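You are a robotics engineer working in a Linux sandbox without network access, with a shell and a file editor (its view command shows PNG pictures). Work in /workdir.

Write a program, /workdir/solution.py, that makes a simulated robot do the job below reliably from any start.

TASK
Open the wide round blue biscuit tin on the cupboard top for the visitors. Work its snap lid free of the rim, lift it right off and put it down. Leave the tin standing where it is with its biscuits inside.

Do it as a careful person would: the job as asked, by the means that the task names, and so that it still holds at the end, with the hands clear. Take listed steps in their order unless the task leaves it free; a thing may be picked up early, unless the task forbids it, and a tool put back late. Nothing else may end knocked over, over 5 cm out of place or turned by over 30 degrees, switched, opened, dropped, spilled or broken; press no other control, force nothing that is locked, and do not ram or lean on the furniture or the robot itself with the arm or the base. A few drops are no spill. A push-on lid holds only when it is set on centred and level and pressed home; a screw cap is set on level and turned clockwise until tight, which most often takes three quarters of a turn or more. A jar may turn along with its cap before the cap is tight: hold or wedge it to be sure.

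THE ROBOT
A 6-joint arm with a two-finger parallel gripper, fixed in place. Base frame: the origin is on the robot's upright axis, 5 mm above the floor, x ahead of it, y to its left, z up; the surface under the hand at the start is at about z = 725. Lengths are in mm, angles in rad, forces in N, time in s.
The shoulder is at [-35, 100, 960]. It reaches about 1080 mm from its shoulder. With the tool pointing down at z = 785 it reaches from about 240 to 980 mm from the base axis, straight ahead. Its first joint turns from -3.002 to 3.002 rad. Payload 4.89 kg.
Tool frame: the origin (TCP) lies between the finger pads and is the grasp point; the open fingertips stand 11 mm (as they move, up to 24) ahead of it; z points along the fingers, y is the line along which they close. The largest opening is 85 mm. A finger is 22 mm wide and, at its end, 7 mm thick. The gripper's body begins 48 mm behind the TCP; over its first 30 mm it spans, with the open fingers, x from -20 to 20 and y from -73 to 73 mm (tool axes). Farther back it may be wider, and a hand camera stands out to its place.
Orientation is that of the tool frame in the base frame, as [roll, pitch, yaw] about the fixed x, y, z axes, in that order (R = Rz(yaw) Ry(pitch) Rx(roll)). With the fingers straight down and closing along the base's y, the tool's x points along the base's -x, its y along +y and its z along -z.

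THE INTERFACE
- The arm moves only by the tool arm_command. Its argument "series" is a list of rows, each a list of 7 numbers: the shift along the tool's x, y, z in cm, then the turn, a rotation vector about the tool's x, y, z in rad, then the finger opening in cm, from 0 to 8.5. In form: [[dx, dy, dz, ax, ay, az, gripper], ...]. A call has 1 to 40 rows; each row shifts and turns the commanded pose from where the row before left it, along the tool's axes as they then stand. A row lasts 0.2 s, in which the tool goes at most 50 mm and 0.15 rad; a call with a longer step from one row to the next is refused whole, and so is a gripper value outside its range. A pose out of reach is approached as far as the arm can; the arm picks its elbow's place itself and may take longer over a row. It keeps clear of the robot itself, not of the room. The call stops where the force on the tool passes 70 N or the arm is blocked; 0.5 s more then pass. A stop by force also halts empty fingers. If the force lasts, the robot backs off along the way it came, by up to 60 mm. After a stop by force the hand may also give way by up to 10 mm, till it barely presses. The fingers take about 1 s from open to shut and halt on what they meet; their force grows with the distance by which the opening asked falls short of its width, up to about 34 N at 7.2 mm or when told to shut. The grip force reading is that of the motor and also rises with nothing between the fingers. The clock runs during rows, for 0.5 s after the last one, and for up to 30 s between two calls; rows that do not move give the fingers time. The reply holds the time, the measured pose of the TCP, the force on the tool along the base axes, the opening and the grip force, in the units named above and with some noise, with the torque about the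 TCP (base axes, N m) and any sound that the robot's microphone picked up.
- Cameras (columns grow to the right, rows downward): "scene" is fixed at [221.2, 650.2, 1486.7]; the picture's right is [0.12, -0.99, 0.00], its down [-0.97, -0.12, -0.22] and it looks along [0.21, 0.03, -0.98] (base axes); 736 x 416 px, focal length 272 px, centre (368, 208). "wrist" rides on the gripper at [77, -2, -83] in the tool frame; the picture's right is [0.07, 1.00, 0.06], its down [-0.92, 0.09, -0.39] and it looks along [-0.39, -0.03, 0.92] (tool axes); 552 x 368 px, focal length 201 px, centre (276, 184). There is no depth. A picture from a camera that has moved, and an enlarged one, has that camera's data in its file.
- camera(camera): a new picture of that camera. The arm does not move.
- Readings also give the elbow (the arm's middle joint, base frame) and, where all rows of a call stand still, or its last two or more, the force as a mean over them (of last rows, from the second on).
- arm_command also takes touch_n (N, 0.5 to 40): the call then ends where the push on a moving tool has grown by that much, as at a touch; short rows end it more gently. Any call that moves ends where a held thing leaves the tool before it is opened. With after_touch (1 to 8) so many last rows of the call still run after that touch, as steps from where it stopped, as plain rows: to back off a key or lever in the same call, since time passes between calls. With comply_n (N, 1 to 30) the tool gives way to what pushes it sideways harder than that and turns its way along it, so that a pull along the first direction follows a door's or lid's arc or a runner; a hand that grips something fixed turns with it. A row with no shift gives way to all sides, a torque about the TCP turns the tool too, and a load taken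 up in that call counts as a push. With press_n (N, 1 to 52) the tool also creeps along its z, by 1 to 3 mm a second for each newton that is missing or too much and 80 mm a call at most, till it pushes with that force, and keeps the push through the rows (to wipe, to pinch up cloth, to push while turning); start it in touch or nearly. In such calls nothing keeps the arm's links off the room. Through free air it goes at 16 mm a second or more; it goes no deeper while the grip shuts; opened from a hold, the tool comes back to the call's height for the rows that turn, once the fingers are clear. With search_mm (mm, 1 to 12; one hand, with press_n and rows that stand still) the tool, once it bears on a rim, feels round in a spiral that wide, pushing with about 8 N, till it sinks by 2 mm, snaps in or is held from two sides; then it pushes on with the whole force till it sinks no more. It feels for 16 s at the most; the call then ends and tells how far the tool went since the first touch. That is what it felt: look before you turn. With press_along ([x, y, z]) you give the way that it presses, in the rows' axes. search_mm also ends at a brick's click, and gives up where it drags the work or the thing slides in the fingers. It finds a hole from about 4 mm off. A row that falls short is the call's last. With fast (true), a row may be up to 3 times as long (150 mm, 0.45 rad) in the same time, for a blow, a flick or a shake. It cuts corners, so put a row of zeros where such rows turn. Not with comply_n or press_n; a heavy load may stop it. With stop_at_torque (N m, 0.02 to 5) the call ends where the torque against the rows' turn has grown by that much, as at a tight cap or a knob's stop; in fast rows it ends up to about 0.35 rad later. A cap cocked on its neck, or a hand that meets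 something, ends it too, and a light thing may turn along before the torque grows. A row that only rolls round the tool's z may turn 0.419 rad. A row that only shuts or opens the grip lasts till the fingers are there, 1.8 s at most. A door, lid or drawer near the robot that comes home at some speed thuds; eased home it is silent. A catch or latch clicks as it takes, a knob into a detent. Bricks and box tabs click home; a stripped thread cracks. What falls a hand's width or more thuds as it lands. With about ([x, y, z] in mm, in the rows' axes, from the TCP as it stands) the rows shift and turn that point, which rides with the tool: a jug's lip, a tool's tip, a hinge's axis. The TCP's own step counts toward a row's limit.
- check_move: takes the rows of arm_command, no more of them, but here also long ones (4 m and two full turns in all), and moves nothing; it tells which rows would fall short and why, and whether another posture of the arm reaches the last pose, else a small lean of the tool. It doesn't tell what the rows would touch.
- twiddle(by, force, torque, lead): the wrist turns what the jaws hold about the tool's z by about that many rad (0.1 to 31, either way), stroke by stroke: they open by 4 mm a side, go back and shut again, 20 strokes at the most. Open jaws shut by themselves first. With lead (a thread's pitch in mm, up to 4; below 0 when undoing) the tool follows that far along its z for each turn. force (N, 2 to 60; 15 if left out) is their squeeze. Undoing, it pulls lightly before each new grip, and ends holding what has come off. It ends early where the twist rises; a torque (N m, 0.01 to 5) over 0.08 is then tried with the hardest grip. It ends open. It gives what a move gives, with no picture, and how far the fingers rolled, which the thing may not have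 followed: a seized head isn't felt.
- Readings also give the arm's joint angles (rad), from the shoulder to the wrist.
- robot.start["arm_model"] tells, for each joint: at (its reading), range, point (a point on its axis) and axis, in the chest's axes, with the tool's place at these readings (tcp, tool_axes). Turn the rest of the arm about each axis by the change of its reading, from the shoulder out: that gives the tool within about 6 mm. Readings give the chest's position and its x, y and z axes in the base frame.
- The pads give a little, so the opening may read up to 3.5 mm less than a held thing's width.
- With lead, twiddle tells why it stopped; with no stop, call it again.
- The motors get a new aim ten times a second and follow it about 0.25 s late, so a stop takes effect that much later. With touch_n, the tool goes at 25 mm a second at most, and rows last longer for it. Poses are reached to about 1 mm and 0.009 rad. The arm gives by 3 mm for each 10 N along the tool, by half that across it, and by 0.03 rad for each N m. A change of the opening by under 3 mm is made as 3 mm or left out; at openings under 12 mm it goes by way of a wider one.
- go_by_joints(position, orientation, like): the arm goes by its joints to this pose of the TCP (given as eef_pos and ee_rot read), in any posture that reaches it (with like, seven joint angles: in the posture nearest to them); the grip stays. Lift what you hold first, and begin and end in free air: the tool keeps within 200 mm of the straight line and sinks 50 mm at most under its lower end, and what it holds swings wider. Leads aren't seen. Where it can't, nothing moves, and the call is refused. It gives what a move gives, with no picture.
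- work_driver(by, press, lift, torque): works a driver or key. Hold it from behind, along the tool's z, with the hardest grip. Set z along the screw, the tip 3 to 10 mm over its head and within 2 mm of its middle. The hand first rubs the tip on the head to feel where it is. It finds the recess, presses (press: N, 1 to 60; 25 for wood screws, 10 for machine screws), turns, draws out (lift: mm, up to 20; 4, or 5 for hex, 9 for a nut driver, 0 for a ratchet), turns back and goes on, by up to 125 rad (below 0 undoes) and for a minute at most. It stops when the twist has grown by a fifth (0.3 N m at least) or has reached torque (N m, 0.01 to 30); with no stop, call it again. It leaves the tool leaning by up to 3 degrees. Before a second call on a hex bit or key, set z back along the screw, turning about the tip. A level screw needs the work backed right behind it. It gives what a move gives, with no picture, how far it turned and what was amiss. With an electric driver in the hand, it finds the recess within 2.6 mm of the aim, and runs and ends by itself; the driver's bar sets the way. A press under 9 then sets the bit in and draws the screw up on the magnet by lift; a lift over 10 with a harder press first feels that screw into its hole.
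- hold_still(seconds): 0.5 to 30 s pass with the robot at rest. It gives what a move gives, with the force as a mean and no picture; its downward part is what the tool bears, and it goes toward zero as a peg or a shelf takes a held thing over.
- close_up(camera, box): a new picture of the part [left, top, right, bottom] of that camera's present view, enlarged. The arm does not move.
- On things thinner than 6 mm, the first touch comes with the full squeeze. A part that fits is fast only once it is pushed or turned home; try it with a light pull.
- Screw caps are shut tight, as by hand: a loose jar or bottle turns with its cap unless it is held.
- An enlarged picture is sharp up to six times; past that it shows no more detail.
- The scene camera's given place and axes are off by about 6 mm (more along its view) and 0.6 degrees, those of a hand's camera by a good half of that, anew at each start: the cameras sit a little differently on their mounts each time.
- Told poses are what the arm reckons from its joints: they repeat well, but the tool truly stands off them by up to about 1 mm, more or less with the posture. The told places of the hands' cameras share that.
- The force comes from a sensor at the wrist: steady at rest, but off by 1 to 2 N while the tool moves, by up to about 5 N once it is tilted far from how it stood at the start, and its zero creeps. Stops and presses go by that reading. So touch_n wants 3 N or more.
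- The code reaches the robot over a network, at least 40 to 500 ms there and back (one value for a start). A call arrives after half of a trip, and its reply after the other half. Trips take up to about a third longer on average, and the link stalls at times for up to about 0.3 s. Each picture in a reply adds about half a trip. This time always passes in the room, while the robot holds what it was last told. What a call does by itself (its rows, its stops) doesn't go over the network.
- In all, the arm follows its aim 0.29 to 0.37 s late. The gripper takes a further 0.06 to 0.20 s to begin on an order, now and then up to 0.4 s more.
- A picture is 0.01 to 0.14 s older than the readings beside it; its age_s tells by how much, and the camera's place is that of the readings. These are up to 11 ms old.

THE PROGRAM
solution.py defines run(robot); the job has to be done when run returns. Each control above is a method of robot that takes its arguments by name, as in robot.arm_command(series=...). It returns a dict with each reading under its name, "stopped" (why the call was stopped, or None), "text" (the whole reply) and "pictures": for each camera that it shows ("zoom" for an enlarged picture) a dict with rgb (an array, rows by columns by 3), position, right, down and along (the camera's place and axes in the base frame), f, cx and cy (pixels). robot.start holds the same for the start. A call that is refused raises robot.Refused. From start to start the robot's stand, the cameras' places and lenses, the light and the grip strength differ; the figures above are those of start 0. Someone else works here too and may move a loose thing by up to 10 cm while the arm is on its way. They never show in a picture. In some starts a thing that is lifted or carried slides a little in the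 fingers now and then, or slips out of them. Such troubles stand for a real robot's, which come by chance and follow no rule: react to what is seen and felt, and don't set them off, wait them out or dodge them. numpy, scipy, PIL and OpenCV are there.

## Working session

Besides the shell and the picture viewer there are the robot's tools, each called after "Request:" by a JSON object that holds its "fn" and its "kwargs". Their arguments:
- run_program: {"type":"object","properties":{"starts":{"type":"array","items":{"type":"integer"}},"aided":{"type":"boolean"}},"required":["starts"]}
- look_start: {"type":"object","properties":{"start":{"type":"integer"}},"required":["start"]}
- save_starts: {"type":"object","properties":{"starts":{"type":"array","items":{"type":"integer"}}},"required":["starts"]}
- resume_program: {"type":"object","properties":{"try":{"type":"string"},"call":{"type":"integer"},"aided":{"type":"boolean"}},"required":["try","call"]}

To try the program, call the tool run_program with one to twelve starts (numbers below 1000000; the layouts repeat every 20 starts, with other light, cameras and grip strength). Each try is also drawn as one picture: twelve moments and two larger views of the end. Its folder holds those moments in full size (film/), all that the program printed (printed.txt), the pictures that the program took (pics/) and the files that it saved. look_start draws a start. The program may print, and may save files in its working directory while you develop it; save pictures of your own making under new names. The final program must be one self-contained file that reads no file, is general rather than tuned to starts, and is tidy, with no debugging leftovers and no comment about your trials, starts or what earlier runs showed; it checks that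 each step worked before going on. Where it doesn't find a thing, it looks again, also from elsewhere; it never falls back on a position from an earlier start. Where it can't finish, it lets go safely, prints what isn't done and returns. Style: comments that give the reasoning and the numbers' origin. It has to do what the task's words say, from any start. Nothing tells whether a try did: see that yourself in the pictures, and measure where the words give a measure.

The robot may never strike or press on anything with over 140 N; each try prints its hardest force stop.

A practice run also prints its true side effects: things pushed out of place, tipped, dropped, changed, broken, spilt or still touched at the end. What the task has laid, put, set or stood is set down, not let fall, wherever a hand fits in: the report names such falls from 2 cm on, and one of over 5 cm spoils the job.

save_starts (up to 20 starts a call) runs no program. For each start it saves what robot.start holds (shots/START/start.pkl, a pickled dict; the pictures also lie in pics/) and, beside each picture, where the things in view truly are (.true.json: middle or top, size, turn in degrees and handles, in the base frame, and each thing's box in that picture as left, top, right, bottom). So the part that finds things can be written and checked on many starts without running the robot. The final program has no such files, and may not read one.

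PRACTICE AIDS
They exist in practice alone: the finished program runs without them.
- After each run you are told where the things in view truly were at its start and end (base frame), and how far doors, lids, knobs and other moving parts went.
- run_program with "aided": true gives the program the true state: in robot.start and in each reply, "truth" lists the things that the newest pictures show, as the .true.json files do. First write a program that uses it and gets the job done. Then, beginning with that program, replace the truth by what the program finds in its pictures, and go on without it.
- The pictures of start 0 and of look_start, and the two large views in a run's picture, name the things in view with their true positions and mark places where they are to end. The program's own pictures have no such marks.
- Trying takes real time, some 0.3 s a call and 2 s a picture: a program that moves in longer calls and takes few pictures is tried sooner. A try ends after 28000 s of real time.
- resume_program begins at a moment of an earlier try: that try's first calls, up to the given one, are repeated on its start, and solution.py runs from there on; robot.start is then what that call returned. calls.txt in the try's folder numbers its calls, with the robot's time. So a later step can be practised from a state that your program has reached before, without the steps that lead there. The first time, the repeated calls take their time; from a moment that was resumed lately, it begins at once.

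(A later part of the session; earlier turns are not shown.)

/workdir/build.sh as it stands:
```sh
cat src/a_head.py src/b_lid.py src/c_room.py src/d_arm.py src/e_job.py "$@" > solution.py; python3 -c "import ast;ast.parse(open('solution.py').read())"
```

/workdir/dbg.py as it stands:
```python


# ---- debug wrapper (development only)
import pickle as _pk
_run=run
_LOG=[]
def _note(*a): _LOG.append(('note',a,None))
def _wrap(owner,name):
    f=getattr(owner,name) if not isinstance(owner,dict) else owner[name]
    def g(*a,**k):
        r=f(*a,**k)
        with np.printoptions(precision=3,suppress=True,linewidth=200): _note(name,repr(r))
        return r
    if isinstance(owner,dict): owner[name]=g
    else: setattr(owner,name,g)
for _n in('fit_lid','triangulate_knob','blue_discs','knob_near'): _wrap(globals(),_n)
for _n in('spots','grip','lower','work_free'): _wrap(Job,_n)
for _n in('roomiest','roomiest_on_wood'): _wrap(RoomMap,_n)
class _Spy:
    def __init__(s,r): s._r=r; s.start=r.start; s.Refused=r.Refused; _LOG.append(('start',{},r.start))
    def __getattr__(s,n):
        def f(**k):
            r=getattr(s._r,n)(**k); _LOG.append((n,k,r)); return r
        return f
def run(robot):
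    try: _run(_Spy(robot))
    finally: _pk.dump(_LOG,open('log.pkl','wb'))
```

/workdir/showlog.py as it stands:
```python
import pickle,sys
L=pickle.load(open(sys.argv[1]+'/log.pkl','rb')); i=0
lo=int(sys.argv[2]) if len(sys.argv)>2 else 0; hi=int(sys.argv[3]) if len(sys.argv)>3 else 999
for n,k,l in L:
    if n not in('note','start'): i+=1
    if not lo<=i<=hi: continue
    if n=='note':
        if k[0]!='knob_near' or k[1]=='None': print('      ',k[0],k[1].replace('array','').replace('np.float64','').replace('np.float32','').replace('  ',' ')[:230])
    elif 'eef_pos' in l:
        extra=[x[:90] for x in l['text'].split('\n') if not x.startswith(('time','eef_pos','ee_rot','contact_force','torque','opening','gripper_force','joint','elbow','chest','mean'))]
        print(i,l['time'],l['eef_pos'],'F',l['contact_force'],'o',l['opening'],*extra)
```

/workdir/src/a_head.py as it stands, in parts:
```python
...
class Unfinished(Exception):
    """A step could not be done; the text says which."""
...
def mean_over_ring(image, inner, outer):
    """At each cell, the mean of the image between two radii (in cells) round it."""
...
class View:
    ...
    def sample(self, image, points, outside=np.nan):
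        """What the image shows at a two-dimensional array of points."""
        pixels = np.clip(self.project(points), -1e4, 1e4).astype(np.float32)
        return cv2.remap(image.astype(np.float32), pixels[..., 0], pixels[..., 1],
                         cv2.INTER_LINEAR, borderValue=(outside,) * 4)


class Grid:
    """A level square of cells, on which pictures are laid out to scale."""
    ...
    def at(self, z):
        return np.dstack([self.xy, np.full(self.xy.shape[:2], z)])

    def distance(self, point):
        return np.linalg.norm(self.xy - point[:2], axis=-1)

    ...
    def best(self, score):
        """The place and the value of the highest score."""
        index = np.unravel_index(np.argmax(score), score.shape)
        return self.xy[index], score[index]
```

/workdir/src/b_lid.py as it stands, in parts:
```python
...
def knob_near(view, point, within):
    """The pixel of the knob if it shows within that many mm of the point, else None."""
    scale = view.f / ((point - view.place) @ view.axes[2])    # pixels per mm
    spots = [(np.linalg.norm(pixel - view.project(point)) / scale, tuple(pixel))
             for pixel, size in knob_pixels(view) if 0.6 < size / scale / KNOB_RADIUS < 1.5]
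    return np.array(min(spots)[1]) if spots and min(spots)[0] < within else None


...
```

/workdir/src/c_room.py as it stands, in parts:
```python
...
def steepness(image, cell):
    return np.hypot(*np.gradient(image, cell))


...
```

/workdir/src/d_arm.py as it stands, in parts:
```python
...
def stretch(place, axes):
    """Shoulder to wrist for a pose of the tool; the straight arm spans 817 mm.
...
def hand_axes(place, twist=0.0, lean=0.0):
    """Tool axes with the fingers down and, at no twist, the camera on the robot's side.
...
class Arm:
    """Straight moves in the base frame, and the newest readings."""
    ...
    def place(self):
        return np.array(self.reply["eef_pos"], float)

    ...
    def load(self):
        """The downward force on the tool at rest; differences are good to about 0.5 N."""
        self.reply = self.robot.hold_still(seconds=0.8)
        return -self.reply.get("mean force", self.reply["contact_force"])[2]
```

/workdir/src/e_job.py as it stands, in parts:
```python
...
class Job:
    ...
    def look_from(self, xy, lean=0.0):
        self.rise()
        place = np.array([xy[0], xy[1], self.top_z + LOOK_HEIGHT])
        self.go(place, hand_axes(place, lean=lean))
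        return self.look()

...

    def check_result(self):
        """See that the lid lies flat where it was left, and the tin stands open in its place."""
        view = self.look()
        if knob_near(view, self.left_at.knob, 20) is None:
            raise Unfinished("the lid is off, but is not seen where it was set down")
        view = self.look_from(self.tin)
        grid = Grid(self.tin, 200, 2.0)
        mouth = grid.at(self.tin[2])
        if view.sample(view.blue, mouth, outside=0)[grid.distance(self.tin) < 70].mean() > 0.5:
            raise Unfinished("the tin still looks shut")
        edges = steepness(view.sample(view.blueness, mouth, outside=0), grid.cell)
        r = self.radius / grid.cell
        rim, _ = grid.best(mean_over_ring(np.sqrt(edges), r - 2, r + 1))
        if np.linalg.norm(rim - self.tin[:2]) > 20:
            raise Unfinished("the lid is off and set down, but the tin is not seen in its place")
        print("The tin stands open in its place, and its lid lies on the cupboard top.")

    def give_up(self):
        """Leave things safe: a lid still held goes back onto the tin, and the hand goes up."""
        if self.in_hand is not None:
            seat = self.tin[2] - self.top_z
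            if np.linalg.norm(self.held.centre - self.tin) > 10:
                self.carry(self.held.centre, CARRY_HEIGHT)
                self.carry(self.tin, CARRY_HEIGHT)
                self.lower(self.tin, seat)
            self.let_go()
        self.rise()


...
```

View /workdir/v.png

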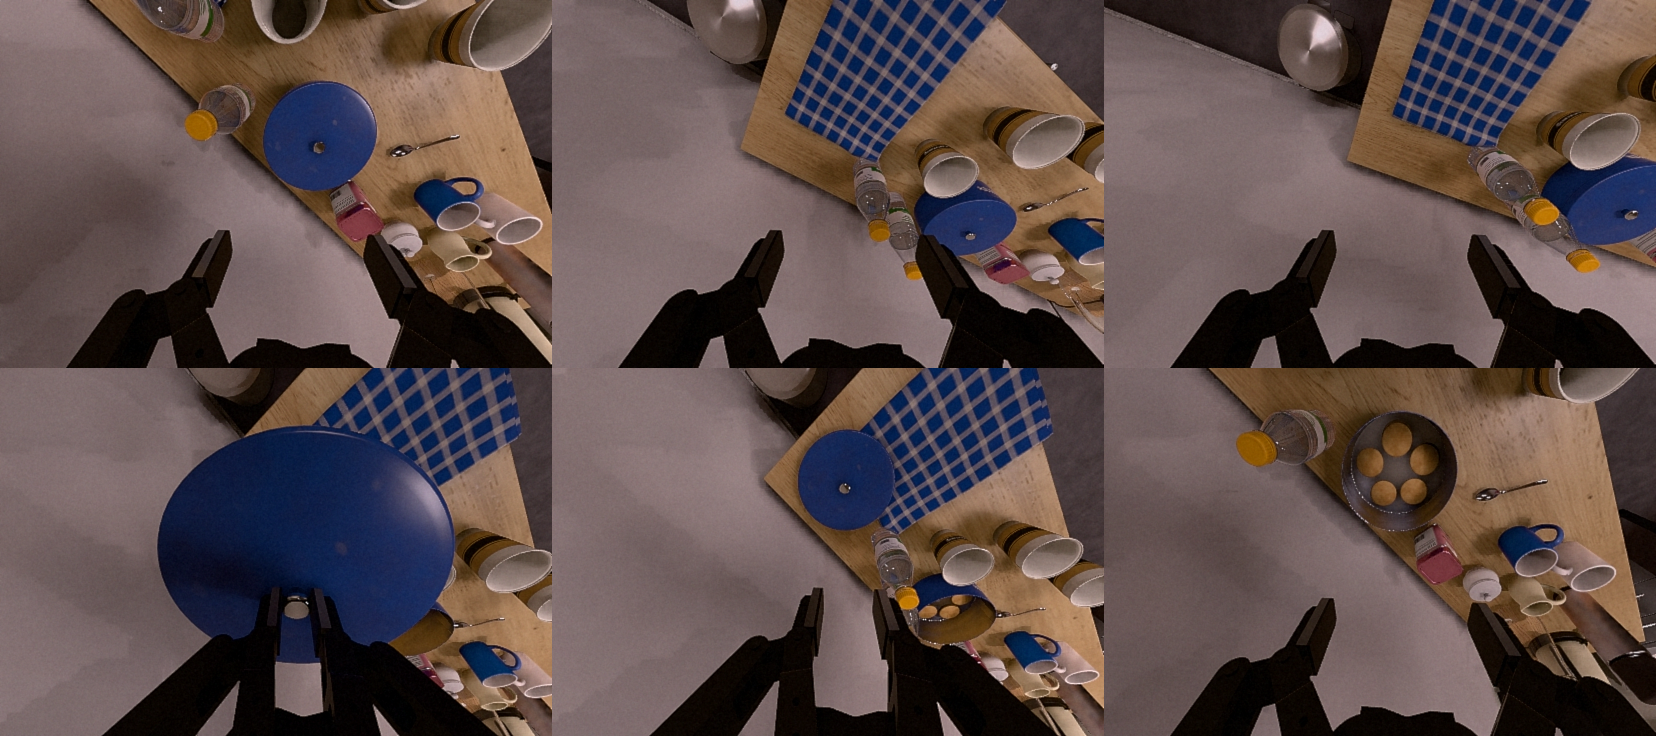

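```bash
cd /workdir && python3 - <<'E'
s=open('src/e_job.py').read()
old=s[s.index('    def check_result(self):'):s.index('    def give_up(self):')]
new='''    def check_result(self):
        """See that the tin stands open in its place, and that the lid lies where it was left."""
        view = self.look_from(self.tin)
        grid = Grid(self.tin, 200, 2.0)
        mouth = grid.at(self.tin[2])
        if view.sample(view.blue, mouth, outside=0)[grid.distance(self.tin) < 70].mean() > 0.5:
            raise Unfinished("the tin still looks shut")
        edges = steepness(view.sample(view.blueness, mouth, outside=0), grid.cell)
        r = self.radius / grid.cell
        rim, _ = grid.best(mean_over_ring(np.sqrt(edges), r - 2, r + 1))
        if np.linalg.norm(rim - self.tin[:2]) > 20:
            raise Unfinished("the lid is off and set down, but the tin is not seen in its place")
        # This look comes last, as it also takes the hand away from over the biscuits.
        if knob_near(self.look_from(self.left_at.centre), self.left_at.knob, 20) is None:
            raise Unfinished("the lid is off, but is not seen where it was set down")
        print("The tin stands open in its place, and its lid lies on the cupboard top.")

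'''
open('src/e_job.py','w').write(s.replace(old,new))
E
sh build.sh dbg.py
cat > summ.py <<'E'
import pickle,sys,re,numpy as np
def short(s): return re.sub(r'\s+',' ',s.replace('array','').replace('np.float64','').replace('np.float32','').replace('(','').replace(')',''))
for d in sys.argv[1:]:
    try: L=pickle.load(open(d+'/log.pkl','rb'))
    except Exception as e: print(d,e); continue
    R=[(n,k,l) for n,k,l in L if l is not None]
    t=[l['time'] for n,k,l in R if 'time' in l][-1]
    notes=[k for n,k,l in L if n=='note']
    rooms=[k[0][8:12]+':'+re.sub(r'(\d)\.\d*',r'\1',short(k[1])) for k in notes if k[0].startswith('roomiest')]
    shares=[round(float(re.findall(r'[\d.]+',k[1])[-1]),2) for k in notes if k[0]=='fit_lid']
    heard=[(i,x) for i,(n,k,l) in enumerate(R) for x in l['text'].split('\n') if x.startswith('heard')]
    print('==',d,'t',t,'calls',len(R),open(d+'/printed.txt').read().strip()[:200])
    print('  rooms',' '.join(rooms)); print('  shares',shares,'heard',heard)
    if 'truth' in R[0][2]:
        seen=[]; lid=None; tilts=[]; tin0=None
        for i,(n,k,l) in enumerate(R):
            for o in l.get('truth',[]):
                c=np.array(o['centre']) if 'centre' in o else None
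                if c is None: continue
                if o['name']=='lid' and o['size'][0]>150: lid=o; tilts.append(o['tilt']); continue
                if o['name']=='biscuit tin':
                    if tin0 is None: tin0=o
                    elif np.linalg.norm(c-tin['centre'])>1.5: print('  TIN moved at',i,tin['centre'],o['centre'])
                    tin=o
                if o['name'] in('lid','biscuit','biscuit tin'): continue
                if not any(m==o['name'] and np.linalg.norm(c-p)<4 for m,p,_,_ in seen): seen.append((o['name'],c,i,o))
        from collections import Counter
        cnt=Counter(m for m,_,_,_ in seen)
        print('  things',{m:c for m,c in cnt.items() if c>1}, 'late',[(m,p.tolist(),i) for m,p,i,_ in seen if i>12])
        cl=min((np.linalg.norm(p[:2]-lid['centre'][:2])-lid['size'][0]/2-o['size'][0]/2,m) for m,p,_,o in seen if 'size' in o and p[2]>650)
        print('  tin',tin0['centre'],tin0['size'],tin0['foot_top_z'],'lid end',lid['centre'],'tilt',lid['tilt'],'max tilt',max(tilts),'clear',round(cl[0]),cl[1])
E
python3 summ.py runs/008_start7
```

```text
== runs/008_start7 t 94.5 calls 55 The tin stands open in its place, and its lid lies on the cupboard top.
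  rooms :[383, 835], 68 :[510, 306], 137 _on_:[598, 293 ], 118 _on_:[596 , 293], 118 :[520, 305 ], 134 _on_:[593, 290 ], 118 :[519, 301 ], 132
  shares [0.88, 0.7, 0.65, 0.65, 0.59, 0.55] heard [(35, 'heard: pop')]
  things {'paper cup': 3, 'water bottle': 2} late [('sugar bowl lid', [569.0, 1094.0, 810.0], 21), ('sugar bowl', [569.0, 1094.0, 766.0], 21)]
  tin [572.0, 724.0, 776.0] [196.0, 196.0, 85.0] [734.0, 819.0] lid end [593.0, 290.0, 754.0] tilt 2 max tilt 2 clear 26 water bottle
```

Request:
{"fn": "run_program", "kwargs": {"starts": [16,17,18,19,25,31,34,20], "aided": true}}

```text
start 16: the program ran to its end; ended at 5 s after 3 calls; force stops 0; side effects: none; picture: runs/009_start16/film.png
truly, at the start (base frame, mm): biscuit tin middle [521.0, 657.0, 773.0], turned -86.0 degrees; paper cup middle [273.0, 575.0, 786.0], turned -135.0 degrees; paper cup middle [354.0, 472.0, 786.0], turned -18.0 degrees
truly, at the end (base frame, mm): biscuit tin middle [521.0, 657.0, 773.0], turned -86.0 degrees; paper cup middle [273.0, 575.0, 786.0], turned -135.0 degrees; paper cup middle [354.0, 472.0, 786.0], turned -18.0 degrees; paper cup middle [337.0, 678.0, 786.0], turned -81.0 degrees
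Not done: the arm was stopped or fell short on its way.

start 17: the program ran to its end; ended at 99 s after 56 calls; force stops 0; side effects: none; picture: runs/009_start17/film.png
truly, at the start (base frame, mm): biscuit tin middle [548.0, 650.0, 777.0], turned -91.0 degrees; paper cup middle [321.0, 583.0, 791.0], turned -177.0 degrees; lid middle [552.0, 487.0, 945.0], turned -38.0 degrees; paper cup middle [443.0, 501.0, 791.0], turned -28.0 degrees; paper cup middle [358.0, 753.0, 791.0], turned -93.0 degrees; lid middle [548.0, 650.0, 823.0], turned -91.0 degrees; water bottle middle [552.0, 487.0, 841.0], turned -38.0 degrees; lid middle [560.0, 375.0, 945.0], turned -131.0 degrees; water bottle middle [560.0, 375.0, 841.0], turned -131.0 degrees; tea towel middle [384.0, 273.0, 737.0], its own corners [[219.0, 389.0, 732.0], [221.0, 384.0, 735.0], [227.0, 385.0, 739.0], [232.0, 385.0, 741.0]], 27% lying open; teaspoon middle [395.0, 867.0, 742.0], turned 0.0 degrees
truly, at the end (base frame, mm): biscuit tin middle [548.0, 650.0, 777.0], turned -91.0 degrees; lid middle [560.0, 375.0, 945.0], turned -131.0 degrees; lid middle [552.0, 487.0, 945.0], turned -38.0 degrees; water bottle middle [560.0, 375.0, 841.0], turned -131.0 degrees; lid middle [561.0, 215.0, 755.0], turned -89.0 degrees; water bottle middle [552.0, 487.0, 841.0], turned -38.0 degrees; tea towel middle [384.0, 274.0, 737.0], its own corners [[219.0, 389.0, 732.0], [221.0, 384.0, 735.0], [227.0, 385.0, 739.0], [232.0, 385.0, 741.0]], 26% lying open; paper cup middle [443.0, 501.0, 791.0], turned -28.0 degrees
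The tin stands open in its place, and its lid lies on the cupboard top.

start 18: the program ran to its end; ended at 101 s after 56 calls; force stops 0; side effects: none; picture: runs/009_start18/film.png
truly, at the start (base frame, mm): biscuit tin middle [539.0, 693.0, 771.0], turned -89.0 degrees; lid middle [559.0, 418.0, 938.0], turned -129.0 degrees; water bottle middle [559.0, 418.0, 835.0], turned -129.0 degrees; tea towel middle [386.0, 311.0, 731.0], its own corners [[217.0, 422.0, 726.0], [219.0, 418.0, 728.0], [225.0, 419.0, 732.0], [230.0, 419.0, 734.0]], 27% lying open; lid middle [577.0, 530.0, 938.0], turned -51.0 degrees; water bottle middle [577.0, 530.0, 835.0], turned -51.0 degrees; paper cup middle [404.0, 503.0, 784.0], turned 69.0 degrees
truly, at the end (base frame, mm): biscuit tin middle [539.0, 693.0, 771.0], turned -89.0 degrees; lid middle [559.0, 418.0, 938.0], turned -129.0 degrees; lid middle [577.0, 530.0, 938.0], turned -51.0 degrees; water bottle middle [559.0, 418.0, 835.0], turned -129.0 degrees; lid middle [558.0, 255.0, 749.0], turned -88.0 degrees; water bottle middle [577.0, 530.0, 835.0], turned -51.0 degrees; tea towel middle [385.0, 314.0, 731.0], its own corners [[216.0, 423.0, 726.0], [218.0, 418.0, 728.0], [225.0, 419.0, 732.0], [229.0, 420.0, 734.0]], 25% lying open; paper cup middle [404.0, 503.0, 784.0], turned 69.0 degrees
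The tin stands open in its place, and its lid lies on the cupboard top.

start 19: the program ran to its end; ended at 98 s after 55 calls; force stops 0; side effects: none; picture: runs/009_start19/film.png
truly, at the start (base frame, mm): biscuit tin middle [551.0, 617.0, 763.0], turned -90.0 degrees; lid middle [565.0, 342.0, 931.0], turned -130.0 degrees; water bottle middle [565.0, 342.0, 827.0], turned -130.0 degrees; lid middle [640.0, 449.0, 931.0], turned -67.0 degrees; tea towel middle [390.0, 239.0, 724.0], its own corners [[224.0, 354.0, 718.0], [225.0, 349.0, 721.0], [232.0, 350.0, 725.0], [236.0, 350.0, 727.0]], 27% lying open
truly, at the end (base frame, mm): biscuit tin middle [551.0, 617.0, 763.0], turned -90.0 degrees; lid middle [565.0, 342.0, 931.0], turned -130.0 degrees; water bottle middle [565.0, 342.0, 827.0], turned -130.0 degrees; lid middle [640.0, 449.0, 931.0], turned -67.0 degrees; lid middle [562.0, 182.0, 741.0], turned -90.0 degrees; water bottle middle [640.0, 449.0, 827.0], turned -67.0 degrees; tea towel middle [389.0, 242.0, 723.0], its own corners [[223.0, 354.0, 718.0], [225.0, 349.0, 720.0], [231.0, 350.0, 725.0], [236.0, 350.0, 727.0]], 25% lying open; paper cup middle [358.0, 443.0, 777.0], turned 60.0 degrees
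The tin stands open in its place, and its lid lies on the cupboard top.

start 25: the program ran to its end; ended at 120 s after 58 calls; force stops 0; side effects: none; picture: runs/009_start25/film.png
truly, at the start (base frame, mm): biscuit tin middle [506.0, 730.0, 780.0], turned -84.0 degrees; lid middle [551.0, 459.0, 947.0], turned -124.0 degrees; water bottle middle [551.0, 459.0, 844.0], turned -124.0 degrees; tea towel middle [388.0, 337.0, 740.0], its own corners [[210.0, 432.0, 735.0], [212.0, 428.0, 737.0], [218.0, 430.0, 741.0], [223.0, 430.0, 743.0]], 27% lying open; lid middle [561.0, 574.0, 947.0], turned -51.0 degrees
truly, at the end (base frame, mm): biscuit tin middle [506.0, 731.0, 780.0], turned -84.0 degrees; lid middle [551.0, 459.0, 947.0], turned -124.0 degrees; lid middle [561.0, 574.0, 947.0], turned -51.0 degrees; water bottle middle [551.0, 459.0, 844.0], turned -124.0 degrees; lid middle [564.0, 299.0, 758.0], turned -85.0 degrees; water bottle middle [561.0, 574.0, 844.0], turned -51.0 degrees; tea towel middle [388.0, 338.0, 740.0], its own corners [[210.0, 432.0, 733.0], [212.0, 428.0, 736.0], [218.0, 430.0, 742.0], [223.0, 430.0, 743.0]], 26% lying open; paper cup middle [419.0, 570.0, 793.0], turned 67.0 degrees
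The tin stands open in its place, and its lid lies on the cupboard top.

start 31: the program ran to its end; ended at 6 s after 3 calls; force stops 0; side effects: none; picture: runs/009_start31/film.png
truly, at the start (base frame, mm): biscuit tin middle [504.0, 678.0, 767.0], turned -85.0 degrees
truly, at the end (base frame, mm): biscuit tin middle [504.0, 678.0, 767.0], turned -85.0 degrees; lid middle [543.0, 406.0, 935.0], turned -125.0 degrees; paper cup middle [284.0, 572.0, 781.0], turned -95.0 degrees; paper cup middle [446.0, 516.0, 781.0], turned 18.0 degrees; lid middle [596.0, 482.0, 935.0], turned -7.0 degrees; tea towel middle [377.0, 288.0, 727.0], its own corners [[201.0, 387.0, 722.0], [203.0, 383.0, 725.0], [210.0, 385.0, 729.0], [215.0, 385.0, 731.0]], 27% lying open; water bottle middle [543.0, 406.0, 831.0], turned -125.0 degrees; paper cup middle [323.0, 716.0, 781.0], turned -60.0 degrees; water bottle middle [596.0, 482.0, 831.0], turned -7.0 degrees
Not done: the arm was stopped or fell short on its way.

start 34: the program ran to its end; ended at 102 s after 56 calls; force stops 0; side effects: none; picture: runs/009_start34/film.png
truly, at the start (base frame, mm): biscuit tin middle [569.0, 624.0, 778.0], turned -90.0 degrees; lid middle [585.0, 349.0, 945.0], turned -130.0 degrees; water bottle middle [585.0, 349.0, 842.0], turned -130.0 degrees; lid middle [660.0, 423.0, 945.0], turned -72.0 degrees; tea towel middle [410.0, 245.0, 738.0], its own corners [[243.0, 358.0, 733.0], [245.0, 354.0, 735.0], [251.0, 355.0, 739.0], [256.0, 355.0, 741.0]], 27% lying open; paper cup middle [479.0, 428.0, 791.0], turned -28.0 degrees; water bottle middle [660.0, 423.0, 842.0], turned -72.0 degrees
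truly, at the end (base frame, mm): biscuit tin middle [569.0, 624.0, 778.0], turned -90.0 degrees; lid middle [585.0, 349.0, 945.0], turned -130.0 degrees; lid middle [660.0, 423.0, 945.0], turned -72.0 degrees; water bottle middle [585.0, 349.0, 842.0], turned -130.0 degrees; lid middle [580.0, 190.0, 756.0], turned -89.0 degrees; water bottle middle [660.0, 423.0, 842.0], turned -72.0 degrees; paper cup middle [479.0, 428.0, 791.0], turned -28.0 degrees; tea towel middle [410.0, 246.0, 738.0], its own corners [[243.0, 359.0, 734.0], [244.0, 354.0, 736.0], [251.0, 355.0, 739.0], [256.0, 355.0, 741.0]], 26% lying open
The tin stands open in its place, and its lid lies on the cupboard top.

start 20: the program ran to its end; ended at 111 s after 56 calls; force stops 0; side effects: none; picture: runs/009_start20/film.png
truly, at the start (base frame, mm): biscuit tin middle [580.0, 634.0, 767.0], turned -92.0 degrees; paper cup middle [342.0, 570.0, 781.0], turned -165.0 degrees; paper cup middle [394.0, 702.0, 781.0], turned -16.0 degrees
truly, at the end (base frame, mm): biscuit tin middle [580.0, 634.0, 767.0], turned -92.0 degrees; lid middle [584.0, 358.0, 935.0], turned -132.0 degrees; water bottle middle [584.0, 358.0, 831.0], turned -132.0 degrees; lid middle [586.0, 476.0, 935.0], turned -60.0 degrees; lid middle [573.0, 197.0, 745.0], turned -92.0 degrees; water bottle middle [586.0, 476.0, 831.0], turned -60.0 degrees; tea towel middle [404.0, 264.0, 727.0], its own corners [[243.0, 383.0, 722.0], [244.0, 379.0, 725.0], [251.0, 379.0, 729.0], [256.0, 379.0, 731.0]], 25% lying open; paper cup middle [464.0, 438.0, 781.0], turned 13.0 degrees
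The tin stands open in its place, and its lid lies on the cupboard top.
```

```bash
cd /workdir && python3 summ.py runs/009_*; python3 showlog.py runs/009_start16;  python3 showlog.py runs/009_start31; python3 - <<'E'
import pickle
for s in (16,31):
  L=pickle.load(open(f'runs/009_start{s}/log.pkl','rb'))
  for n,k,l in L:
    if l: print(n,len(k.get('series',[])),l['text'],'\n')
E
```

```text
== runs/009_start16 t 4.5 calls 4 Not done: the arm was stopped or fell short on its way.
  rooms 
  shares [] heard []
  things {'paper cup': 3} late []
0 0.0 [-11.9, 446.5, 1038.9] F [0.0, 0.0, 0.0] o 85.2
       blue_discs [(1.100000023841858, ([505., 655., 810.]))]
1 1.6 [-11.9, 446.4, 1079.8] F [-0.7, -0.4, -0.4] o 85.2
2 3.5 [134.8, 422.8, 1079.8] F [-1.6, -0.6, -0.4] o 85.2 out of reach, approached as far as the arm can: row 6 (row 6: the arm would meet the robot
3 4.5 [135.7, 423.2, 1079.7] F [-1.8, -0.3, -0.9] o 85.2 out of reach, approached as far as the arm can: row 1 (row 1: the arm would meet the robot
0 0.0 [-80.5, 590.5, 1052.6] F [0.0, 0.0, 0.0] o 85.2
       blue_discs [(1.100000023841858, ([500., 675., 810.]))]
1 1.6 [-80.5, 590.4, 1079.9] F [0.1, -0.1, -0.4] o 85.2
2 4.9 [239.1, 431.5, 1079.9] F [-1.0, -0.3, 0.8] o 85.2 out of reach, approached as far as the arm can: row 12 (row 12: the arm would meet the rob
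3 5.9 [239.6, 430.8, 1079.6] F [-1.2, -0.4, 0.6] o 85.2 out of reach, approached as far as the arm can: row 1 (row 1: the arm would meet the robot
start 0 time: 0.0
eef_pos: [-11.9, 446.5, 1038.9]
ee_rot: [-3.14, 0.0, 3.142]
contact_force: [0.0, 0.0, 0.0]
torque: [0.0, 0.0, 0.0]
opening: 85.2
gripper_force: 0.0
joint angles: [1.429, -0.11, 0.0, 1.943, 1.833, 1.571, 1.429]
elbow: [47.0, -44.9, 1382.0]
chest position: [-0.0, -0.0, 960.1]
chest axes: [[1.0, 0.0, 0.0], [0.0, 1.0, 0.0], [0.0, 0.0, 1.0]] 

arm_command 4 time: 1.6
eef_pos: [-11.9, 446.4, 1079.8]
ee_rot: [-3.14, 0.0, 3.142]
contact_force: [-0.7, -0.4, -0.4]
mean force: [-0.58, -0.62, -0.06]
torque: [0.06, -0.1, -0.01]
opening: 85.2
gripper_force: 0.0
joint angles: [1.429, -0.131, 0.0, 1.852, 1.721, 1.571, 1.429]
elbow: [44.7, -54.0, 1381.0]
joints allow a turn about the tool's z of: [1.571, -4.363]
chest position: [-0.0, -0.0, 960.1]
chest axes: [[1.0, 0.0, 0.0], [0.0, 1.0, 0.0], [0.0, 0.0, 1.0]] 

arm_command 14 time: 3.5
eef_pos: [134.8, 422.8, 1079.8]
ee_rot: [3.08, 0.227, -2.731]
contact_force: [-1.6, -0.6, -0.4]
torque: [0.06, -0.24, -0.02]
opening: 85.2
gripper_force: 0.1
joint angles: [1.14, -0.281, 0.0, 2.042, 1.972, 1.676, 0.712]
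elbow: [5.1, -103.9, 1368.0]
out of reach, approached as far as the arm can: row 6 (row 6: the arm would meet the robot's body; short by 12.0 mm and 0.035 rad)
joints allow a turn about the tool's z of: [2.269, -3.665]
chest position: [-0.0, -0.0, 960.1]
chest axes: [[1.0, 0.0, 0.0], [0.0, 1.0, 0.0], [0.0, 0.0, 1.0]] 

arm_command 9 time: 4.5
eef_pos: [135.7, 423.2, 1079.7]
ee_rot: [3.082, 0.229, -2.733]
contact_force: [-1.8, -0.3, -0.9]
torque: [0.03, -0.28, -0.03]
opening: 85.2
gripper_force: 0.1
joint angles: [1.14, -0.279, 0.0, 2.04, 1.972, 1.677, 0.714]
elbow: [5.2, -103.0, 1368.8]
out of reach, approached as far as the arm can: row 1 (row 1: the arm would meet the robot's body; short by 7.0 mm and 0.017 rad)
joints allow a turn about the tool's z of: [2.269, -3.665]
chest position: [-0.0, -0.0, 960.1]
chest axes: [[1.0, 0.0, 0.0], [0.0, 1.0, 0.0], [0.0, 0.0, 1.0]] 

start 0 time: 0.0
eef_pos: [-80.5, 590.5, 1052.6]
ee_rot: [3.14, 0.002, -3.14]
contact_force: [0.0, 0.0, 0.0]
torque: [0.0, 0.0, 0.0]
opening: 85.2
gripper_force: 0.1
joint angles: [1.581, 0.255, 0.0, 1.513, 1.77, 1.573, 1.581]
elbow: [51.7, 107.0, 1371.0]
chest position: [0.0, -0.0, 960.0]
chest axes: [[1.0, 0.0, 0.0], [0.0, 1.0, 0.0], [0.0, 0.0, 1.0]] 

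arm_command 4 time: 1.6
eef_pos: [-80.5, 590.4, 1079.9]
ee_rot: [3.14, 0.002, -3.14]
contact_force: [0.1, -0.1, -0.4]
mean force: [0.13, -0.14, -0.38]
torque: [0.02, 0.01, -0.01]
opening: 85.2
gripper_force: 0.0
joint angles: [1.583, 0.244, 0.0, 1.456, 1.703, 1.573, 1.581]
elbow: [52.1, 103.1, 1372.0]
joints allow a turn about the tool's z of: [1.396, -4.538]
chest position: [0.0, -0.0, 960.0]
chest axes: [[1.0, 0.0, 0.0], [0.0, 1.0, 0.0], [0.0, 0.0, 1.0]] 

arm_command 18 time: 4.9
eef_pos: [239.1, 431.5, 1079.9]
ee_rot: [3.107, 0.426, -2.365]
contact_force: [-1.0, -0.3, 0.8]
torque: [0.02, -0.08, -0.04]
opening: 85.2
gripper_force: 0.1
joint angles: [0.894, -0.284, 0.0, 2.138, 2.281, 1.585, 0.108]
elbow: [-20.0, -89.0, 1367.8]
out of reach, approached as far as the arm can: row 12 (row 12: the arm would meet the robot's body; short by 4.0 mm and 0.017 rad)
joints allow a turn about the tool's z of: [2.793, -3.142]
chest position: [0.0, -0.0, 960.0]
chest axes: [[1.0, -0.0001, 0.0], [0.0001, 1.0, 0.0], [0.0, 0.0, 1.0]] 

arm_command 5 time: 5.9
eef_pos: [239.6, 430.8, 1079.6]
ee_rot: [3.108, 0.424, -2.367]
contact_force: [-1.2, -0.4, 0.6]
torque: [0.03, -0.1, -0.05]
opening: 85.2
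gripper_force: 0.0
joint angles: [0.892, -0.284, 0.0, 2.138, 2.279, 1.587, 0.106]
elbow: [-20.0, -89.0, 1367.8]
out of reach, approached as far as the arm can: row 1 (row 1: the arm would meet the robot's body; short by 15.0 mm and 0.035 rad)
joints allow a turn about the tool's z of: [2.793, -3.142]
chest position: [0.0, -0.0, 960.0]
chest axes: [[1.0, 0.0, 0.0], [0.0, 1.0, 0.0], [0.0, 0.0, 1.0]] 
Traceback (most recent call last):
  File "/workdir/summ.py", line 30, in <module>
    cl=min((np.linalg.norm(p[:2]-lid['centre'][:2])-lid['size'][0]/2-o['size'][0]/2,m) for m,p,_,o in seen if 'size' in o and p[2]>650)
  File "/workdir/summ.py", line 30, in <genexpr>
    cl=min((np.linalg.norm(p[:2]-lid['centre'][:2])-lid['size'][0]/2-o['size'][0]/2,m) for m,p,_,o in seen if 'size' in o and p[2]>650)
                                 ~~~^^^^^^^^^^
TypeError: 'NoneType' object is not subscriptable
```

```bash
cd /workdir && sed -i "s/^        cl=min/        if lid is None: continue\n        cl=min/" summ.py && python3 summ.py runs/009_*; python3 - <<'E'
import pickle,glob,numpy as np
for s in range(20):
    st=pickle.load(open(f'shots/{s}/start.pkl','rb')); p=st['eef_pos']
    print(s,p,round(np.hypot(*p[:2])),st['joint angles'][:2])
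for d in sorted(glob.glob('runs/00[89]*')):
    L=pickle.load(open(d+'/log.pkl','rb'))
    J=[(l['joint angles'][1],l['joint angles'][0],l['elbow'],l['eef_pos']) for n,k,l in L if l and 'joint angles' in l]
    print(d,sorted(J)[:2])
E
```

```text
== runs/009_start16 t 4.5 calls 4 Not done: the arm was stopped or fell short on its way.
  rooms 
  shares [] heard []
  things {'paper cup': 3} late []
== runs/009_start17 t 98.8 calls 57 The tin stands open in its place, and its lid lies on the cupboard top.
  rooms :[426, 802], 38 :[527, 215 ], 115 _on_:[551, 210], 116 _on_:[553, 193 ], 96 :[549, 210], 116 _on_:[557, 195], 96 :[559, 215 ], 115
  shares [0.89, 0.68, 0.64, 0.66, 0.6, 0.53] heard [(36, 'heard: pop')]
  things {'paper cup': 3, 'water bottle': 2} late [('sugar bowl', [611.0, 966.0, 767.0], 22)]
  tin [548.0, 650.0, 777.0] [196.0, 196.0, 85.0] [735.0, 820.0] lid end [561.0, 215.0, 755.0] tilt 2 max tilt 5 clear 27 water bottle
== runs/009_start18 t 100.4 calls 57 The tin stands open in its place, and its lid lies on the cupboard top.
  rooms :[394 , 831], 58 :[486, 271], 131 _on_:[561, 259], 116 _on_:[560, 257], 118 :[483, 273], 132 _on_:[557, 254 ], 116 :[480, 269], 130
  shares [0.9, 0.68, 0.59, 0.61, 0.58, 0.53] heard [(36, 'heard: pop')]
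  things {'water bottle': 2, 'paper cup': 3} late [('mug', [410.0, 1013.0, 776.0], 22), ('sugar bowl lid', [606.0, 1059.0, 804.0], 22), ('sugar bowl', [606.0, 1059.0, 761.0], 22)]
  tin [539.0, 693.0, 771.0] [196.0, 196.0, 85.0] [728.0, 813.0] lid end [558.0, 255.0, 749.0] tilt 2 max tilt 2 clear 30 water bottle
== runs/009_start19 t 98.2 calls 56 The tin stands open in its place, and its lid lies on the cupboard top.
  rooms :[317, 847], 70 :[476, 198], 135 _on_:[563, 179], 118 _on_:[560, 179], 118 :[485, 195], 133 _on_:[561, 180], 118 :[485, 194], 132
  shares [0.9, 0.66, 0.63, 0.64, 0.61, 0.58] heard [(35, 'heard: pop')]
  things {'water bottle': 2, 'paper cup': 3} late [('sugar bowl', [621.0, 919.0, 753.0], 20), ('mug', [404.0, 932.0, 768.0], 21), ('milk jug', [471.0, 1045.0, 771.0], 27)]
  tin [551.0, 617.0, 763.0] [196.0, 196.0, 85.0] [721.0, 806.0] lid end [562.0, 182.0, 741.0] tilt 2 max tilt 2 clear 27 water bottle
== runs/009_start20 t 110.2 calls 57 The tin stands open in its place, and its lid lies on the cupboard top.
  rooms :[495, 515], 42 :[546, 207], 120 _on_:[578, 202], 117 _on_:[575, 202], 118 :[580, 202], 118 _on_:[572, 197], 118 :[578, 197], 118
  shares [0.88, 0.64, 0.62, 0.64, 0.59, 0.57] heard [(36, 'heard: pop')]
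  things {'paper cup': 3, 'water bottle': 2} late [('mug', [385.0, 979.0, 772.0], 22)]
  tin [580.0, 634.0, 767.0] [196.0, 196.0, 85.0] [725.0, 810.0] lid end [573.0, 197.0, 745.0] tilt 2 max tilt 3 clear 28 water bottle
== runs/009_start25 t 119.4 calls 59 The tin stands open in its place, and its lid lies on the cupboard top.
  rooms :[348, 837], 54 :[528, 300], 120 _on_:[568, 298], 118 _on_:[567, 299], 118 :[546, 298], 120 _on_:[564 , 299], 118 :[542, 299], 118
  shares [0.89, 0.67, 0.62, 0.63, 0.59, 0.6, 0.51] heard [(36, 'heard: pop')]
  things {'water bottle': 2, 'paper cup': 3} late [('sugar bowl', [491.0, 1086.0, 770.0], 22)]
  tin [506.0, 730.0, 780.0] [196.0, 196.0, 85.0] [737.0, 822.0] lid end [564.0, 299.0, 758.0] tilt 2 max tilt 4 clear 28 water bottle
== runs/009_start31 t 5.9 calls 4 Not done: the arm was stopped or fell short on its way.
  rooms 
  shares [] heard []
  things {'paper cup': 3} late []
== runs/009_start34 t 102.3 calls 57 The tin stands open in its place, and its lid lies on the cupboard top.
  rooms :[328, 883], 58 :[472, 213], 140 _on_:[573, 186], 116 _on_:[573, 187], 118 :[461, 214], 144 _on_:[581, 189 ], 118 :[471, 217], 146
  shares [0.92, 0.65, 0.58, 0.63, 0.53, 0.51] heard [(36, 'heard: pop')]
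  things {'water bottle': 2, 'paper cup': 3} late [('sugar bowl', [619.0, 948.0, 768.0], 22), ('mug', [397.0, 974.0, 783.0], 22)]
  tin [569.0, 624.0, 778.0] [196.0, 196.0, 85.0] [735.0, 820.0] lid end [580.0, 190.0, 756.0] tilt 2 max tilt 3 clear 26 water bottle
0 [384.6, 493.9, 1084.0] 626 [0.761, 0.206]
1 [321.9, 415.6, 1004.3] 526 [0.731, 0.014]
2 [356.4, 446.5, 1028.8] 571 [0.733, 0.101]
3 [560.8, 1.4, 1096.7] 561 [-0.269, -0.016]
4 [59.5, 608.4, 993.2] 611 [1.349, 0.297]
5 [535.5, 164.2, 1049.6] 560 [0.061, 0.01]
6 [168.6, 578.6, 1032.0] 603 [1.155, 0.223]
7 [155.9, 466.3, 1068.8] 492 [1.084, -0.066]
8 [110.6, 557.4, 1045.0] 568 [1.239, 0.148]
9 [550.3, 93.0, 1073.8] 558 [-0.084, -0.012]
10 [-1.1, 451.8, 1034.6] 452 [1.407, -0.098]
11 [29.3, 556.8, 1062.8] 558 [1.382, 0.133]
12 [553.5, 85.3, 1029.5] 560 [-0.099, 0.017]
13 [316.3, 351.3, 1022.3] 473 [0.627, -0.143]
14 [-10.7, 481.0, 1102.3] 481 [1.438, -0.054]
15 [189.4, 604.7, 1023.2] 634 [1.143, 0.298]
16 [-11.9, 446.5, 1038.9] 447 [1.429, -0.11]
17 [271.6, 576.2, 1034.9] 637 [0.998, 0.281]
18 [525.5, 195.1, 1016.7] 561 [0.127, 0.037]
19 [563.0, 84.4, 1071.0] 569 [-0.099, 0.017]
runs/008_start7 [(-0.333, 0.656, [-55.0, -78.9, 1362.2], [304.9, 396.0, 1080.1]), (-0.066, 1.084, [41.2, -22.0, 1383.9], [155.9, 466.3, 1068.8])]
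runs/009_start16 [(-0.281, 1.14, [5.1, -103.9, 1368.0], [134.8, 422.8, 1079.8]), (-0.279, 1.14, [5.2, -103.0, 1368.8], [135.7, 423.2, 1079.7])]
runs/009_start17 [(-0.34, 0.597, [-61.0, -74.1, 1361.1], [326.1, 379.3, 1080.2]), (-0.113, 0.047, [12.0, 5.0, 1382.0], [544.0, 172.9, 1094.2])]
runs/009_start18 [(-0.335, 0.637, [-57.0, -78.1, 1360.9], [312.3, 390.9, 1080.6]), (-0.129, 0.173, [5.1, -3.1, 1380.9], [508.6, 231.1, 1078.1])]
runs/009_start19 [(-0.339, 0.588, [-60.9, -72.7, 1361.0], [329.6, 377.2, 1080.3]), (-0.239, 0.01, [-40.8, 6.1, 1373.1], [493.6, 157.1, 1071.8])]
runs/009_start20 [(-0.344, 0.569, [-64.0, -71.0, 1360.2], [336.2, 371.0, 1080.0]), (-0.079, 0.276, [26.0, -2.1, 1384.2], [495.4, 275.0, 1078.6])]
runs/009_start25 [(-0.325, 0.71, [-46.9, -83.1, 1362.9], [286.3, 409.7, 1079.8]), (-0.003, 0.086, [58.0, 6.9, 1385.1], [532.7, 174.7, 1080.2])]
runs/009_start31 [(-0.284, 0.892, [-20.0, -89.0, 1367.8], [239.6, 430.8, 1079.6]), (-0.284, 0.894, [-20.0, -89.0, 1367.8], [239.1, 431.5, 1079.9])]
runs/009_start34 [(-0.347, 0.56, [-65.9, -71.1, 1360.1], [338.1, 367.8, 1080.2]), (-0.243, 0.045, [-42.1, 1.8, 1373.1], [490.4, 172.1, 1095.0])]
```

```bash
cd /workdir && cat > probe_body.py <<'E'


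def run(robot):
    arm=Arm(robot)
    for lean in (0.0,0.25):
      for b in (-0.8,-0.4,0.0,0.3,0.6,0.9,1.2,1.6):
        pts=[]
        b0=np.arctan2(arm.place[1],arm.place[0])
        for bb in np.linspace(b0,b,6): pts.append(np.array([650*np.cos(bb),650*np.sin(bb),1080]))
        rs=np.arange(620,250,-15)
        for r in rs: pts.append(np.array([r*np.cos(b),r*np.sin(b),1080]))
        p,A=arm.place,arm.axes; rows=[]
        for q in pts:
            B=hand_axes(q,lean=lean)
            rows.append([float(v) for v in (*(A.T@(q-p)/10),*Rotation.from_matrix(A.T@B).as_rotvec(),8.5)])
            p,A=q,B
        r=robot.check_move(series=rows)
        import re
        m=re.search(r'[Rr]ows? (\d+)',r['text'])
        k=int(m.group(1))-1 if m else None
        print(lean,b,None if k is None else (round(np.hypot(*pts[k][:2])),round(stretch(pts[k],hand_axes(pts[k],lean=lean)))),r['text'][:110].replace('\n',' '))
E
sh build.sh probe_body.py
```

```text
(no output)
```

Request:
{"fn": "run_program", "kwargs": {"starts": [0], "aided": true}}

```text
start 0: the program ran to its end; ended at 8 s after 16 calls; force stops 0; side effects: none; picture: runs/010_start0/film.png
truly, at the start (base frame, mm): biscuit tin middle [580.0, 634.0, 767.0], turned -92.0 degrees; lid middle [586.0, 476.0, 935.0], turned -60.0 degrees; lid middle [584.0, 358.0, 935.0], turned -132.0 degrees; paper cup middle [342.0, 570.0, 781.0], turned -165.0 degrees; paper cup middle [464.0, 438.0, 781.0], turned 13.0 degrees; water bottle middle [586.0, 476.0, 831.0], turned -60.0 degrees; water bottle middle [584.0, 358.0, 831.0], turned -132.0 degrees; lid middle [580.0, 634.0, 813.0], turned -92.0 degrees; paper cup middle [394.0, 702.0, 781.0], turned -16.0 degrees; tea towel middle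 [405.0, 262.0, 728.0], its own corners [[243.0, 383.0, 722.0], [245.0, 378.0, 725.0], [251.0, 379.0, 729.0], [256.0, 379.0, 731.0]], 27% lying open
truly, at the end (base frame, mm): biscuit tin middle [580.0, 634.0, 767.0], turned -92.0 degrees; lid middle [586.0, 476.0, 935.0], turned -60.0 degrees; lid middle [584.0, 358.0, 935.0], turned -132.0 degrees; paper cup middle [342.0, 570.0, 781.0], turned -165.0 degrees; paper cup middle [464.0, 438.0, 781.0], turned 13.0 degrees; water bottle middle [586.0, 476.0, 831.0], turned -60.0 degrees; water bottle middle [584.0, 358.0, 831.0], turned -132.0 degrees; lid middle [580.0, 634.0, 813.0], turned -92.0 degrees; paper cup middle [394.0, 702.0, 781.0], turned -16.0 degrees; tea towel middle [405.0, 262.0, 728.0], its own corners [[243.0, 383.0, 722.0], [245.0, 378.0, 725.0], [251.0, 379.0, 729.0], [256.0, 379.0, 731.0]], 27% lying open
0.0 -0.8 None every row is in reach
0.0 -0.4 None every row is in reach
0.0 0.0 None every row is in reach
0.0 0.3 None every row is in reach
0.0 0.6 None every row is in reach
0.0 0.9 (395, 432) would fall short: row 22, 23, 24, 25, 26, 27, 28, 29, 30, 31 (row 22: the arm would meet the robot's body; sho
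0.0 1.2 (410, 451) would fall short: row 21, 22, 23, 24, 25, 26, 27, 28, 29, 30, 31 (row 21: the arm would meet the robot's body;
0.0 1.6 (410, 467) would fall short: row 21, 22, 23, 24, 25, 26, 27, 28, 29, 30, 31 (row 21: the arm would meet the robot's body;
0.25 -0.8 None every row is in reach
0.25 -0.4 None every row is in reach
0.25 0.0 None every row is in reach
0.25 0.3 None every row is in reach
0.25 0.6 None every row is in reach
0.25 0.9 (440, 398) would fall short: row 19, 20, 21, 22, 23, 24, 25, 26, 27, 28, 29, 30, 31 (row 19: the arm would meet the robot
0.25 1.2 (455, 418) would fall short: row 18, 19, 20, 21, 22, 23, 24, 25, 26, 27, 28, 29, 30, 31 (row 18: the arm would meet the r
0.25 1.6 (455, 434) would fall short: row 18, 19, 20, 21, 22, 23, 24, 25, 26, 27, 28, 29, 30, 31 (row 18: the arm would meet the r
```

```bash
cd /workdir && cat > slip.py <<'E'
import pickle,sys,numpy as np
for d in sys.argv[1:]:
    L=pickle.load(open(d+'/log.pkl','rb'))
    out=[]
    for e in L:
        l=e[2] if isinstance(e,tuple) else e
        if not l or 'eef_pos' not in l or l['opening']>25: continue
        lid=[o for o in l.get('truth',[]) if o['name']=='lid' and o['size'][0]>150]
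        if lid: out.append(f"{l['time']:.0f}s z{l['eef_pos'][2]:.0f} {np.round(np.array(lid[0]['handles'][0])-l['eef_pos']).astype(int).tolist()} {lid[0]['tilt']}d o{l['opening']}".replace(', ',','))
    print(d,' | '.join(out))
E
python3 slip.py runs/009_start{17,20,25,34,18} runs/007_start{11,12,13,14,3}
```

```text
runs/009_start17 55s z850 [0,0,-15] 0d o21.1 | 58s z856 [0,0,-15] 0d o21.1 | 59s z856 [0,0,-15] 0d o21.1 | 61s z870 [1,0,-15] 0d o21.1 | 62s z870 [1,0,-15] 0d o21.1 | 66s z1051 [1,0,-15] 0d o21.1 | 72s z1050 [0,0,-17] 1d o21.1 | 76s z913 [0,0,-19] 5d o21.1 | 80s z814 [-1,1,-19] 1d o21.1 | 84s z786 [-1,1,-19] 2d o21.1
runs/009_start20 62s z840 [0,0,-15] 0d o21.2 | 65s z845 [0,0,-15] 0d o21.2 | 66s z845 [0,0,-15] 0d o21.2 | 69s z860 [0,0,-14] 0d o21.2 | 70s z860 [0,0,-14] 0d o21.2 | 74s z1040 [0,0,-14] 0d o21.2 | 81s z1042 [0,0,-17] 3d o21.2 | 85s z902 [1,-1,-17] 0d o21.2 | 89s z802 [1,0,-17] 0d o21.2 | 94s z774 [0,-1,-17] 2d o21.2
runs/009_start25 67s z852 [1,1,-14] 0d o20.5 | 70s z858 [1,1,-15] 0d o20.5 | 71s z858 [1,1,-15] 0d o20.5 | 74s z873 [1,1,-15] 0d o20.5 | 75s z873 [1,1,-15] 0d o20.5 | 79s z1053 [1,0,-17] 2d o20.5 | 87s z1056 [0,1,-17] 0d o20.5 | 91s z914 [0,1,-17] 0d o20.5 | 95s z814 [0,1,-17] 4d o20.5 | 98s z810 [-1,2,-18] 0d o20.5 | 102s z788 [-1,2,-17] 1d o20.5
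runs/009_start34 58s z850 [0,1,-15] 0d o20.8 | 60s z856 [0,0,-14] 0d o20.8 | 62s z856 [0,0,-14] 0d o20.8 | 64s z870 [0,1,-14] 0d o20.8 | 65s z870 [0,1,-14] 0d o20.8 | 69s z1050 [0,0,-14] 1d o20.8 | 76s z1051 [0,0,-14] 0d o20.8 | 79s z910 [0,0,-15] 0d o20.8 | 83s z810 [0,0,-17] 3d o20.8 | 86s z788 [0,1,-16] 2d o20.8
runs/009_start18 56s z843 [0,1,-15] 0d o21.2 | 58s z849 [0,1,-15] 0d o21.2 | 60s z848 [0,1,-14] 0d o21.2 | 62s z863 [0,0,-14] 0d o21.2 | 63s z863 [0,0,-14] 0d o21.2 | 67s z1043 [0,0,-14] 1d o21.2 | 73s z1044 [0,0,-15] 0d o21.2 | 77s z903 [0,0,-14] 0d o21.2 | 81s z803 [0,1,-15] 1d o21.2 | 85s z775 [0,1,-14] 2d o21.2
runs/007_start11 
runs/007_start12 
runs/007_start13 
runs/007_start14 
runs/007_start3 
```

```bash
cd /workdir && python3 - <<'E'
import pickle,glob,numpy as np,os
for d in sorted(glob.glob('runs/00[3-9]*')):
    fs=glob.glob(d+'/*.pkl')
    if not fs: continue
    L=pickle.load(open(fs[0],'rb'))
    out=[]
    for e in L:
        ls=[x for x in e if isinstance(x,dict) and 'eef_pos' in x] if isinstance(e,(tuple,list)) else [e]
        if not ls: continue
        l=ls[0]
        if 'eef_pos' not in l or l['opening']>25: continue
        lid=[o for o in l.get('truth',[]) if o['name']=='lid' and o['size'][0]>150]
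        if lid: out.append((l['time'],lid[0]['handles'][0][2]-l['eef_pos'][2],lid[0]['tilt'],l['eef_pos'][2]))
    if out:
        keep=[out[0]]
        for o in out[1:-1]:
            if abs(o[1]-keep[-1][1])>1.3: keep.append(o)
        keep.append(out[-1])
        print(d,' | '.join(f'{t-out[0][0]:.0f}s z{z:.0f} {dz:.1f} {tl}d' for t,dz,tl,z in keep))
E
```

```text
runs/008_start7 0s z850 -16.2 0d | 29s z784 -16.5 1d
runs/009_start17 0s z850 -15.3 0d | 17s z1050 -17.2 1d | 21s z913 -19.1 5d | 28s z786 -19.1 2d
runs/009_start18 0s z843 -14.9 0d | 29s z775 -14.1 2d
runs/009_start19 0s z836 -14.7 0d | 29s z768 -14.7 2d
runs/009_start20 0s z840 -14.8 0d | 19s z1042 -17.4 3d | 31s z774 -17.2 2d
runs/009_start25 0s z852 -14.4 0d | 12s z1053 -16.6 2d | 35s z788 -17.0 1d
runs/009_start34 0s z850 -14.7 0d | 25s z810 -17.0 3d | 29s z788 -16.4 2d
```

```bash
cd /workdir && ls runs/007_start11 runs/005_start11; cat tools.py | head -50; python3 - <<'E'
import pickle,glob
f=glob.glob('runs/007_start11/*.pkl')[0]
L=pickle.load(open(f,'rb')); print(type(L),len(L)); e=L[5] if isinstance(L,list) else None; print(type(e), list(e.keys()) if isinstance(e,dict) else [type(x) for x in e] if e else L.keys())
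E
```

```text
runs/005_start11:
calls.txt
film
film.png
log.pkl
pics
printed.txt
solution.py

runs/007_start11:
calls.txt
film
film.png
log.pkl
pics
printed.txt
solution.py
import json,glob,numpy as np,cv2
from PIL import Image
def load(f):
    P=json.load(open(f[:-4]+'.json'))
    for k in('position','right','down','along'): P[k]=np.array(P[k],float)
    P['rgb']=np.array(Image.open(f).convert('RGB')); return P
def proj(P,X):
    d=np.asarray(X,float)-P['position']; z=d@P['along']
    z=np.where(z>1,z,np.nan)
    return np.stack([P['cx']+P['f']*(d@P['right'])/z,P['cy']+P['f']*(d@P['down'])/z],-1)
def ortho(P,z,x0=100,x1=800,y0=0,y1=1300,res=2):
    X,Y=np.meshgrid(np.arange(x0,x1,res),np.arange(y0,y1,res),indexing='ij')
    uv=np.nan_to_num(proj(P,np.stack([X,Y,np.full(X.shape,z)],-1)),nan=-99).astype(np.float32)
    return cv2.remap(P['rgb'],uv[...,0]-.5,uv[...,1]-.5,cv2.INTER_LINEAR)
<class 'dict'> 35
<class 'NoneType'> dict_keys(['start', 'h1', 'h2', 's1', 's2', 'h3', 'l0', 'l1', 'l2', 'l3', 'f0', 'touch', 'f1', 'back', 'f2', 'shut', 'f3', 'g0', 'pull', 'f4', 'pull2', 'f5', 'g1', 'lift', 'g2', 'carry', 'g3', 'lower', 'g4', 'f6', 'set', 'f7', 'g5', 'g6', 'end'])
```

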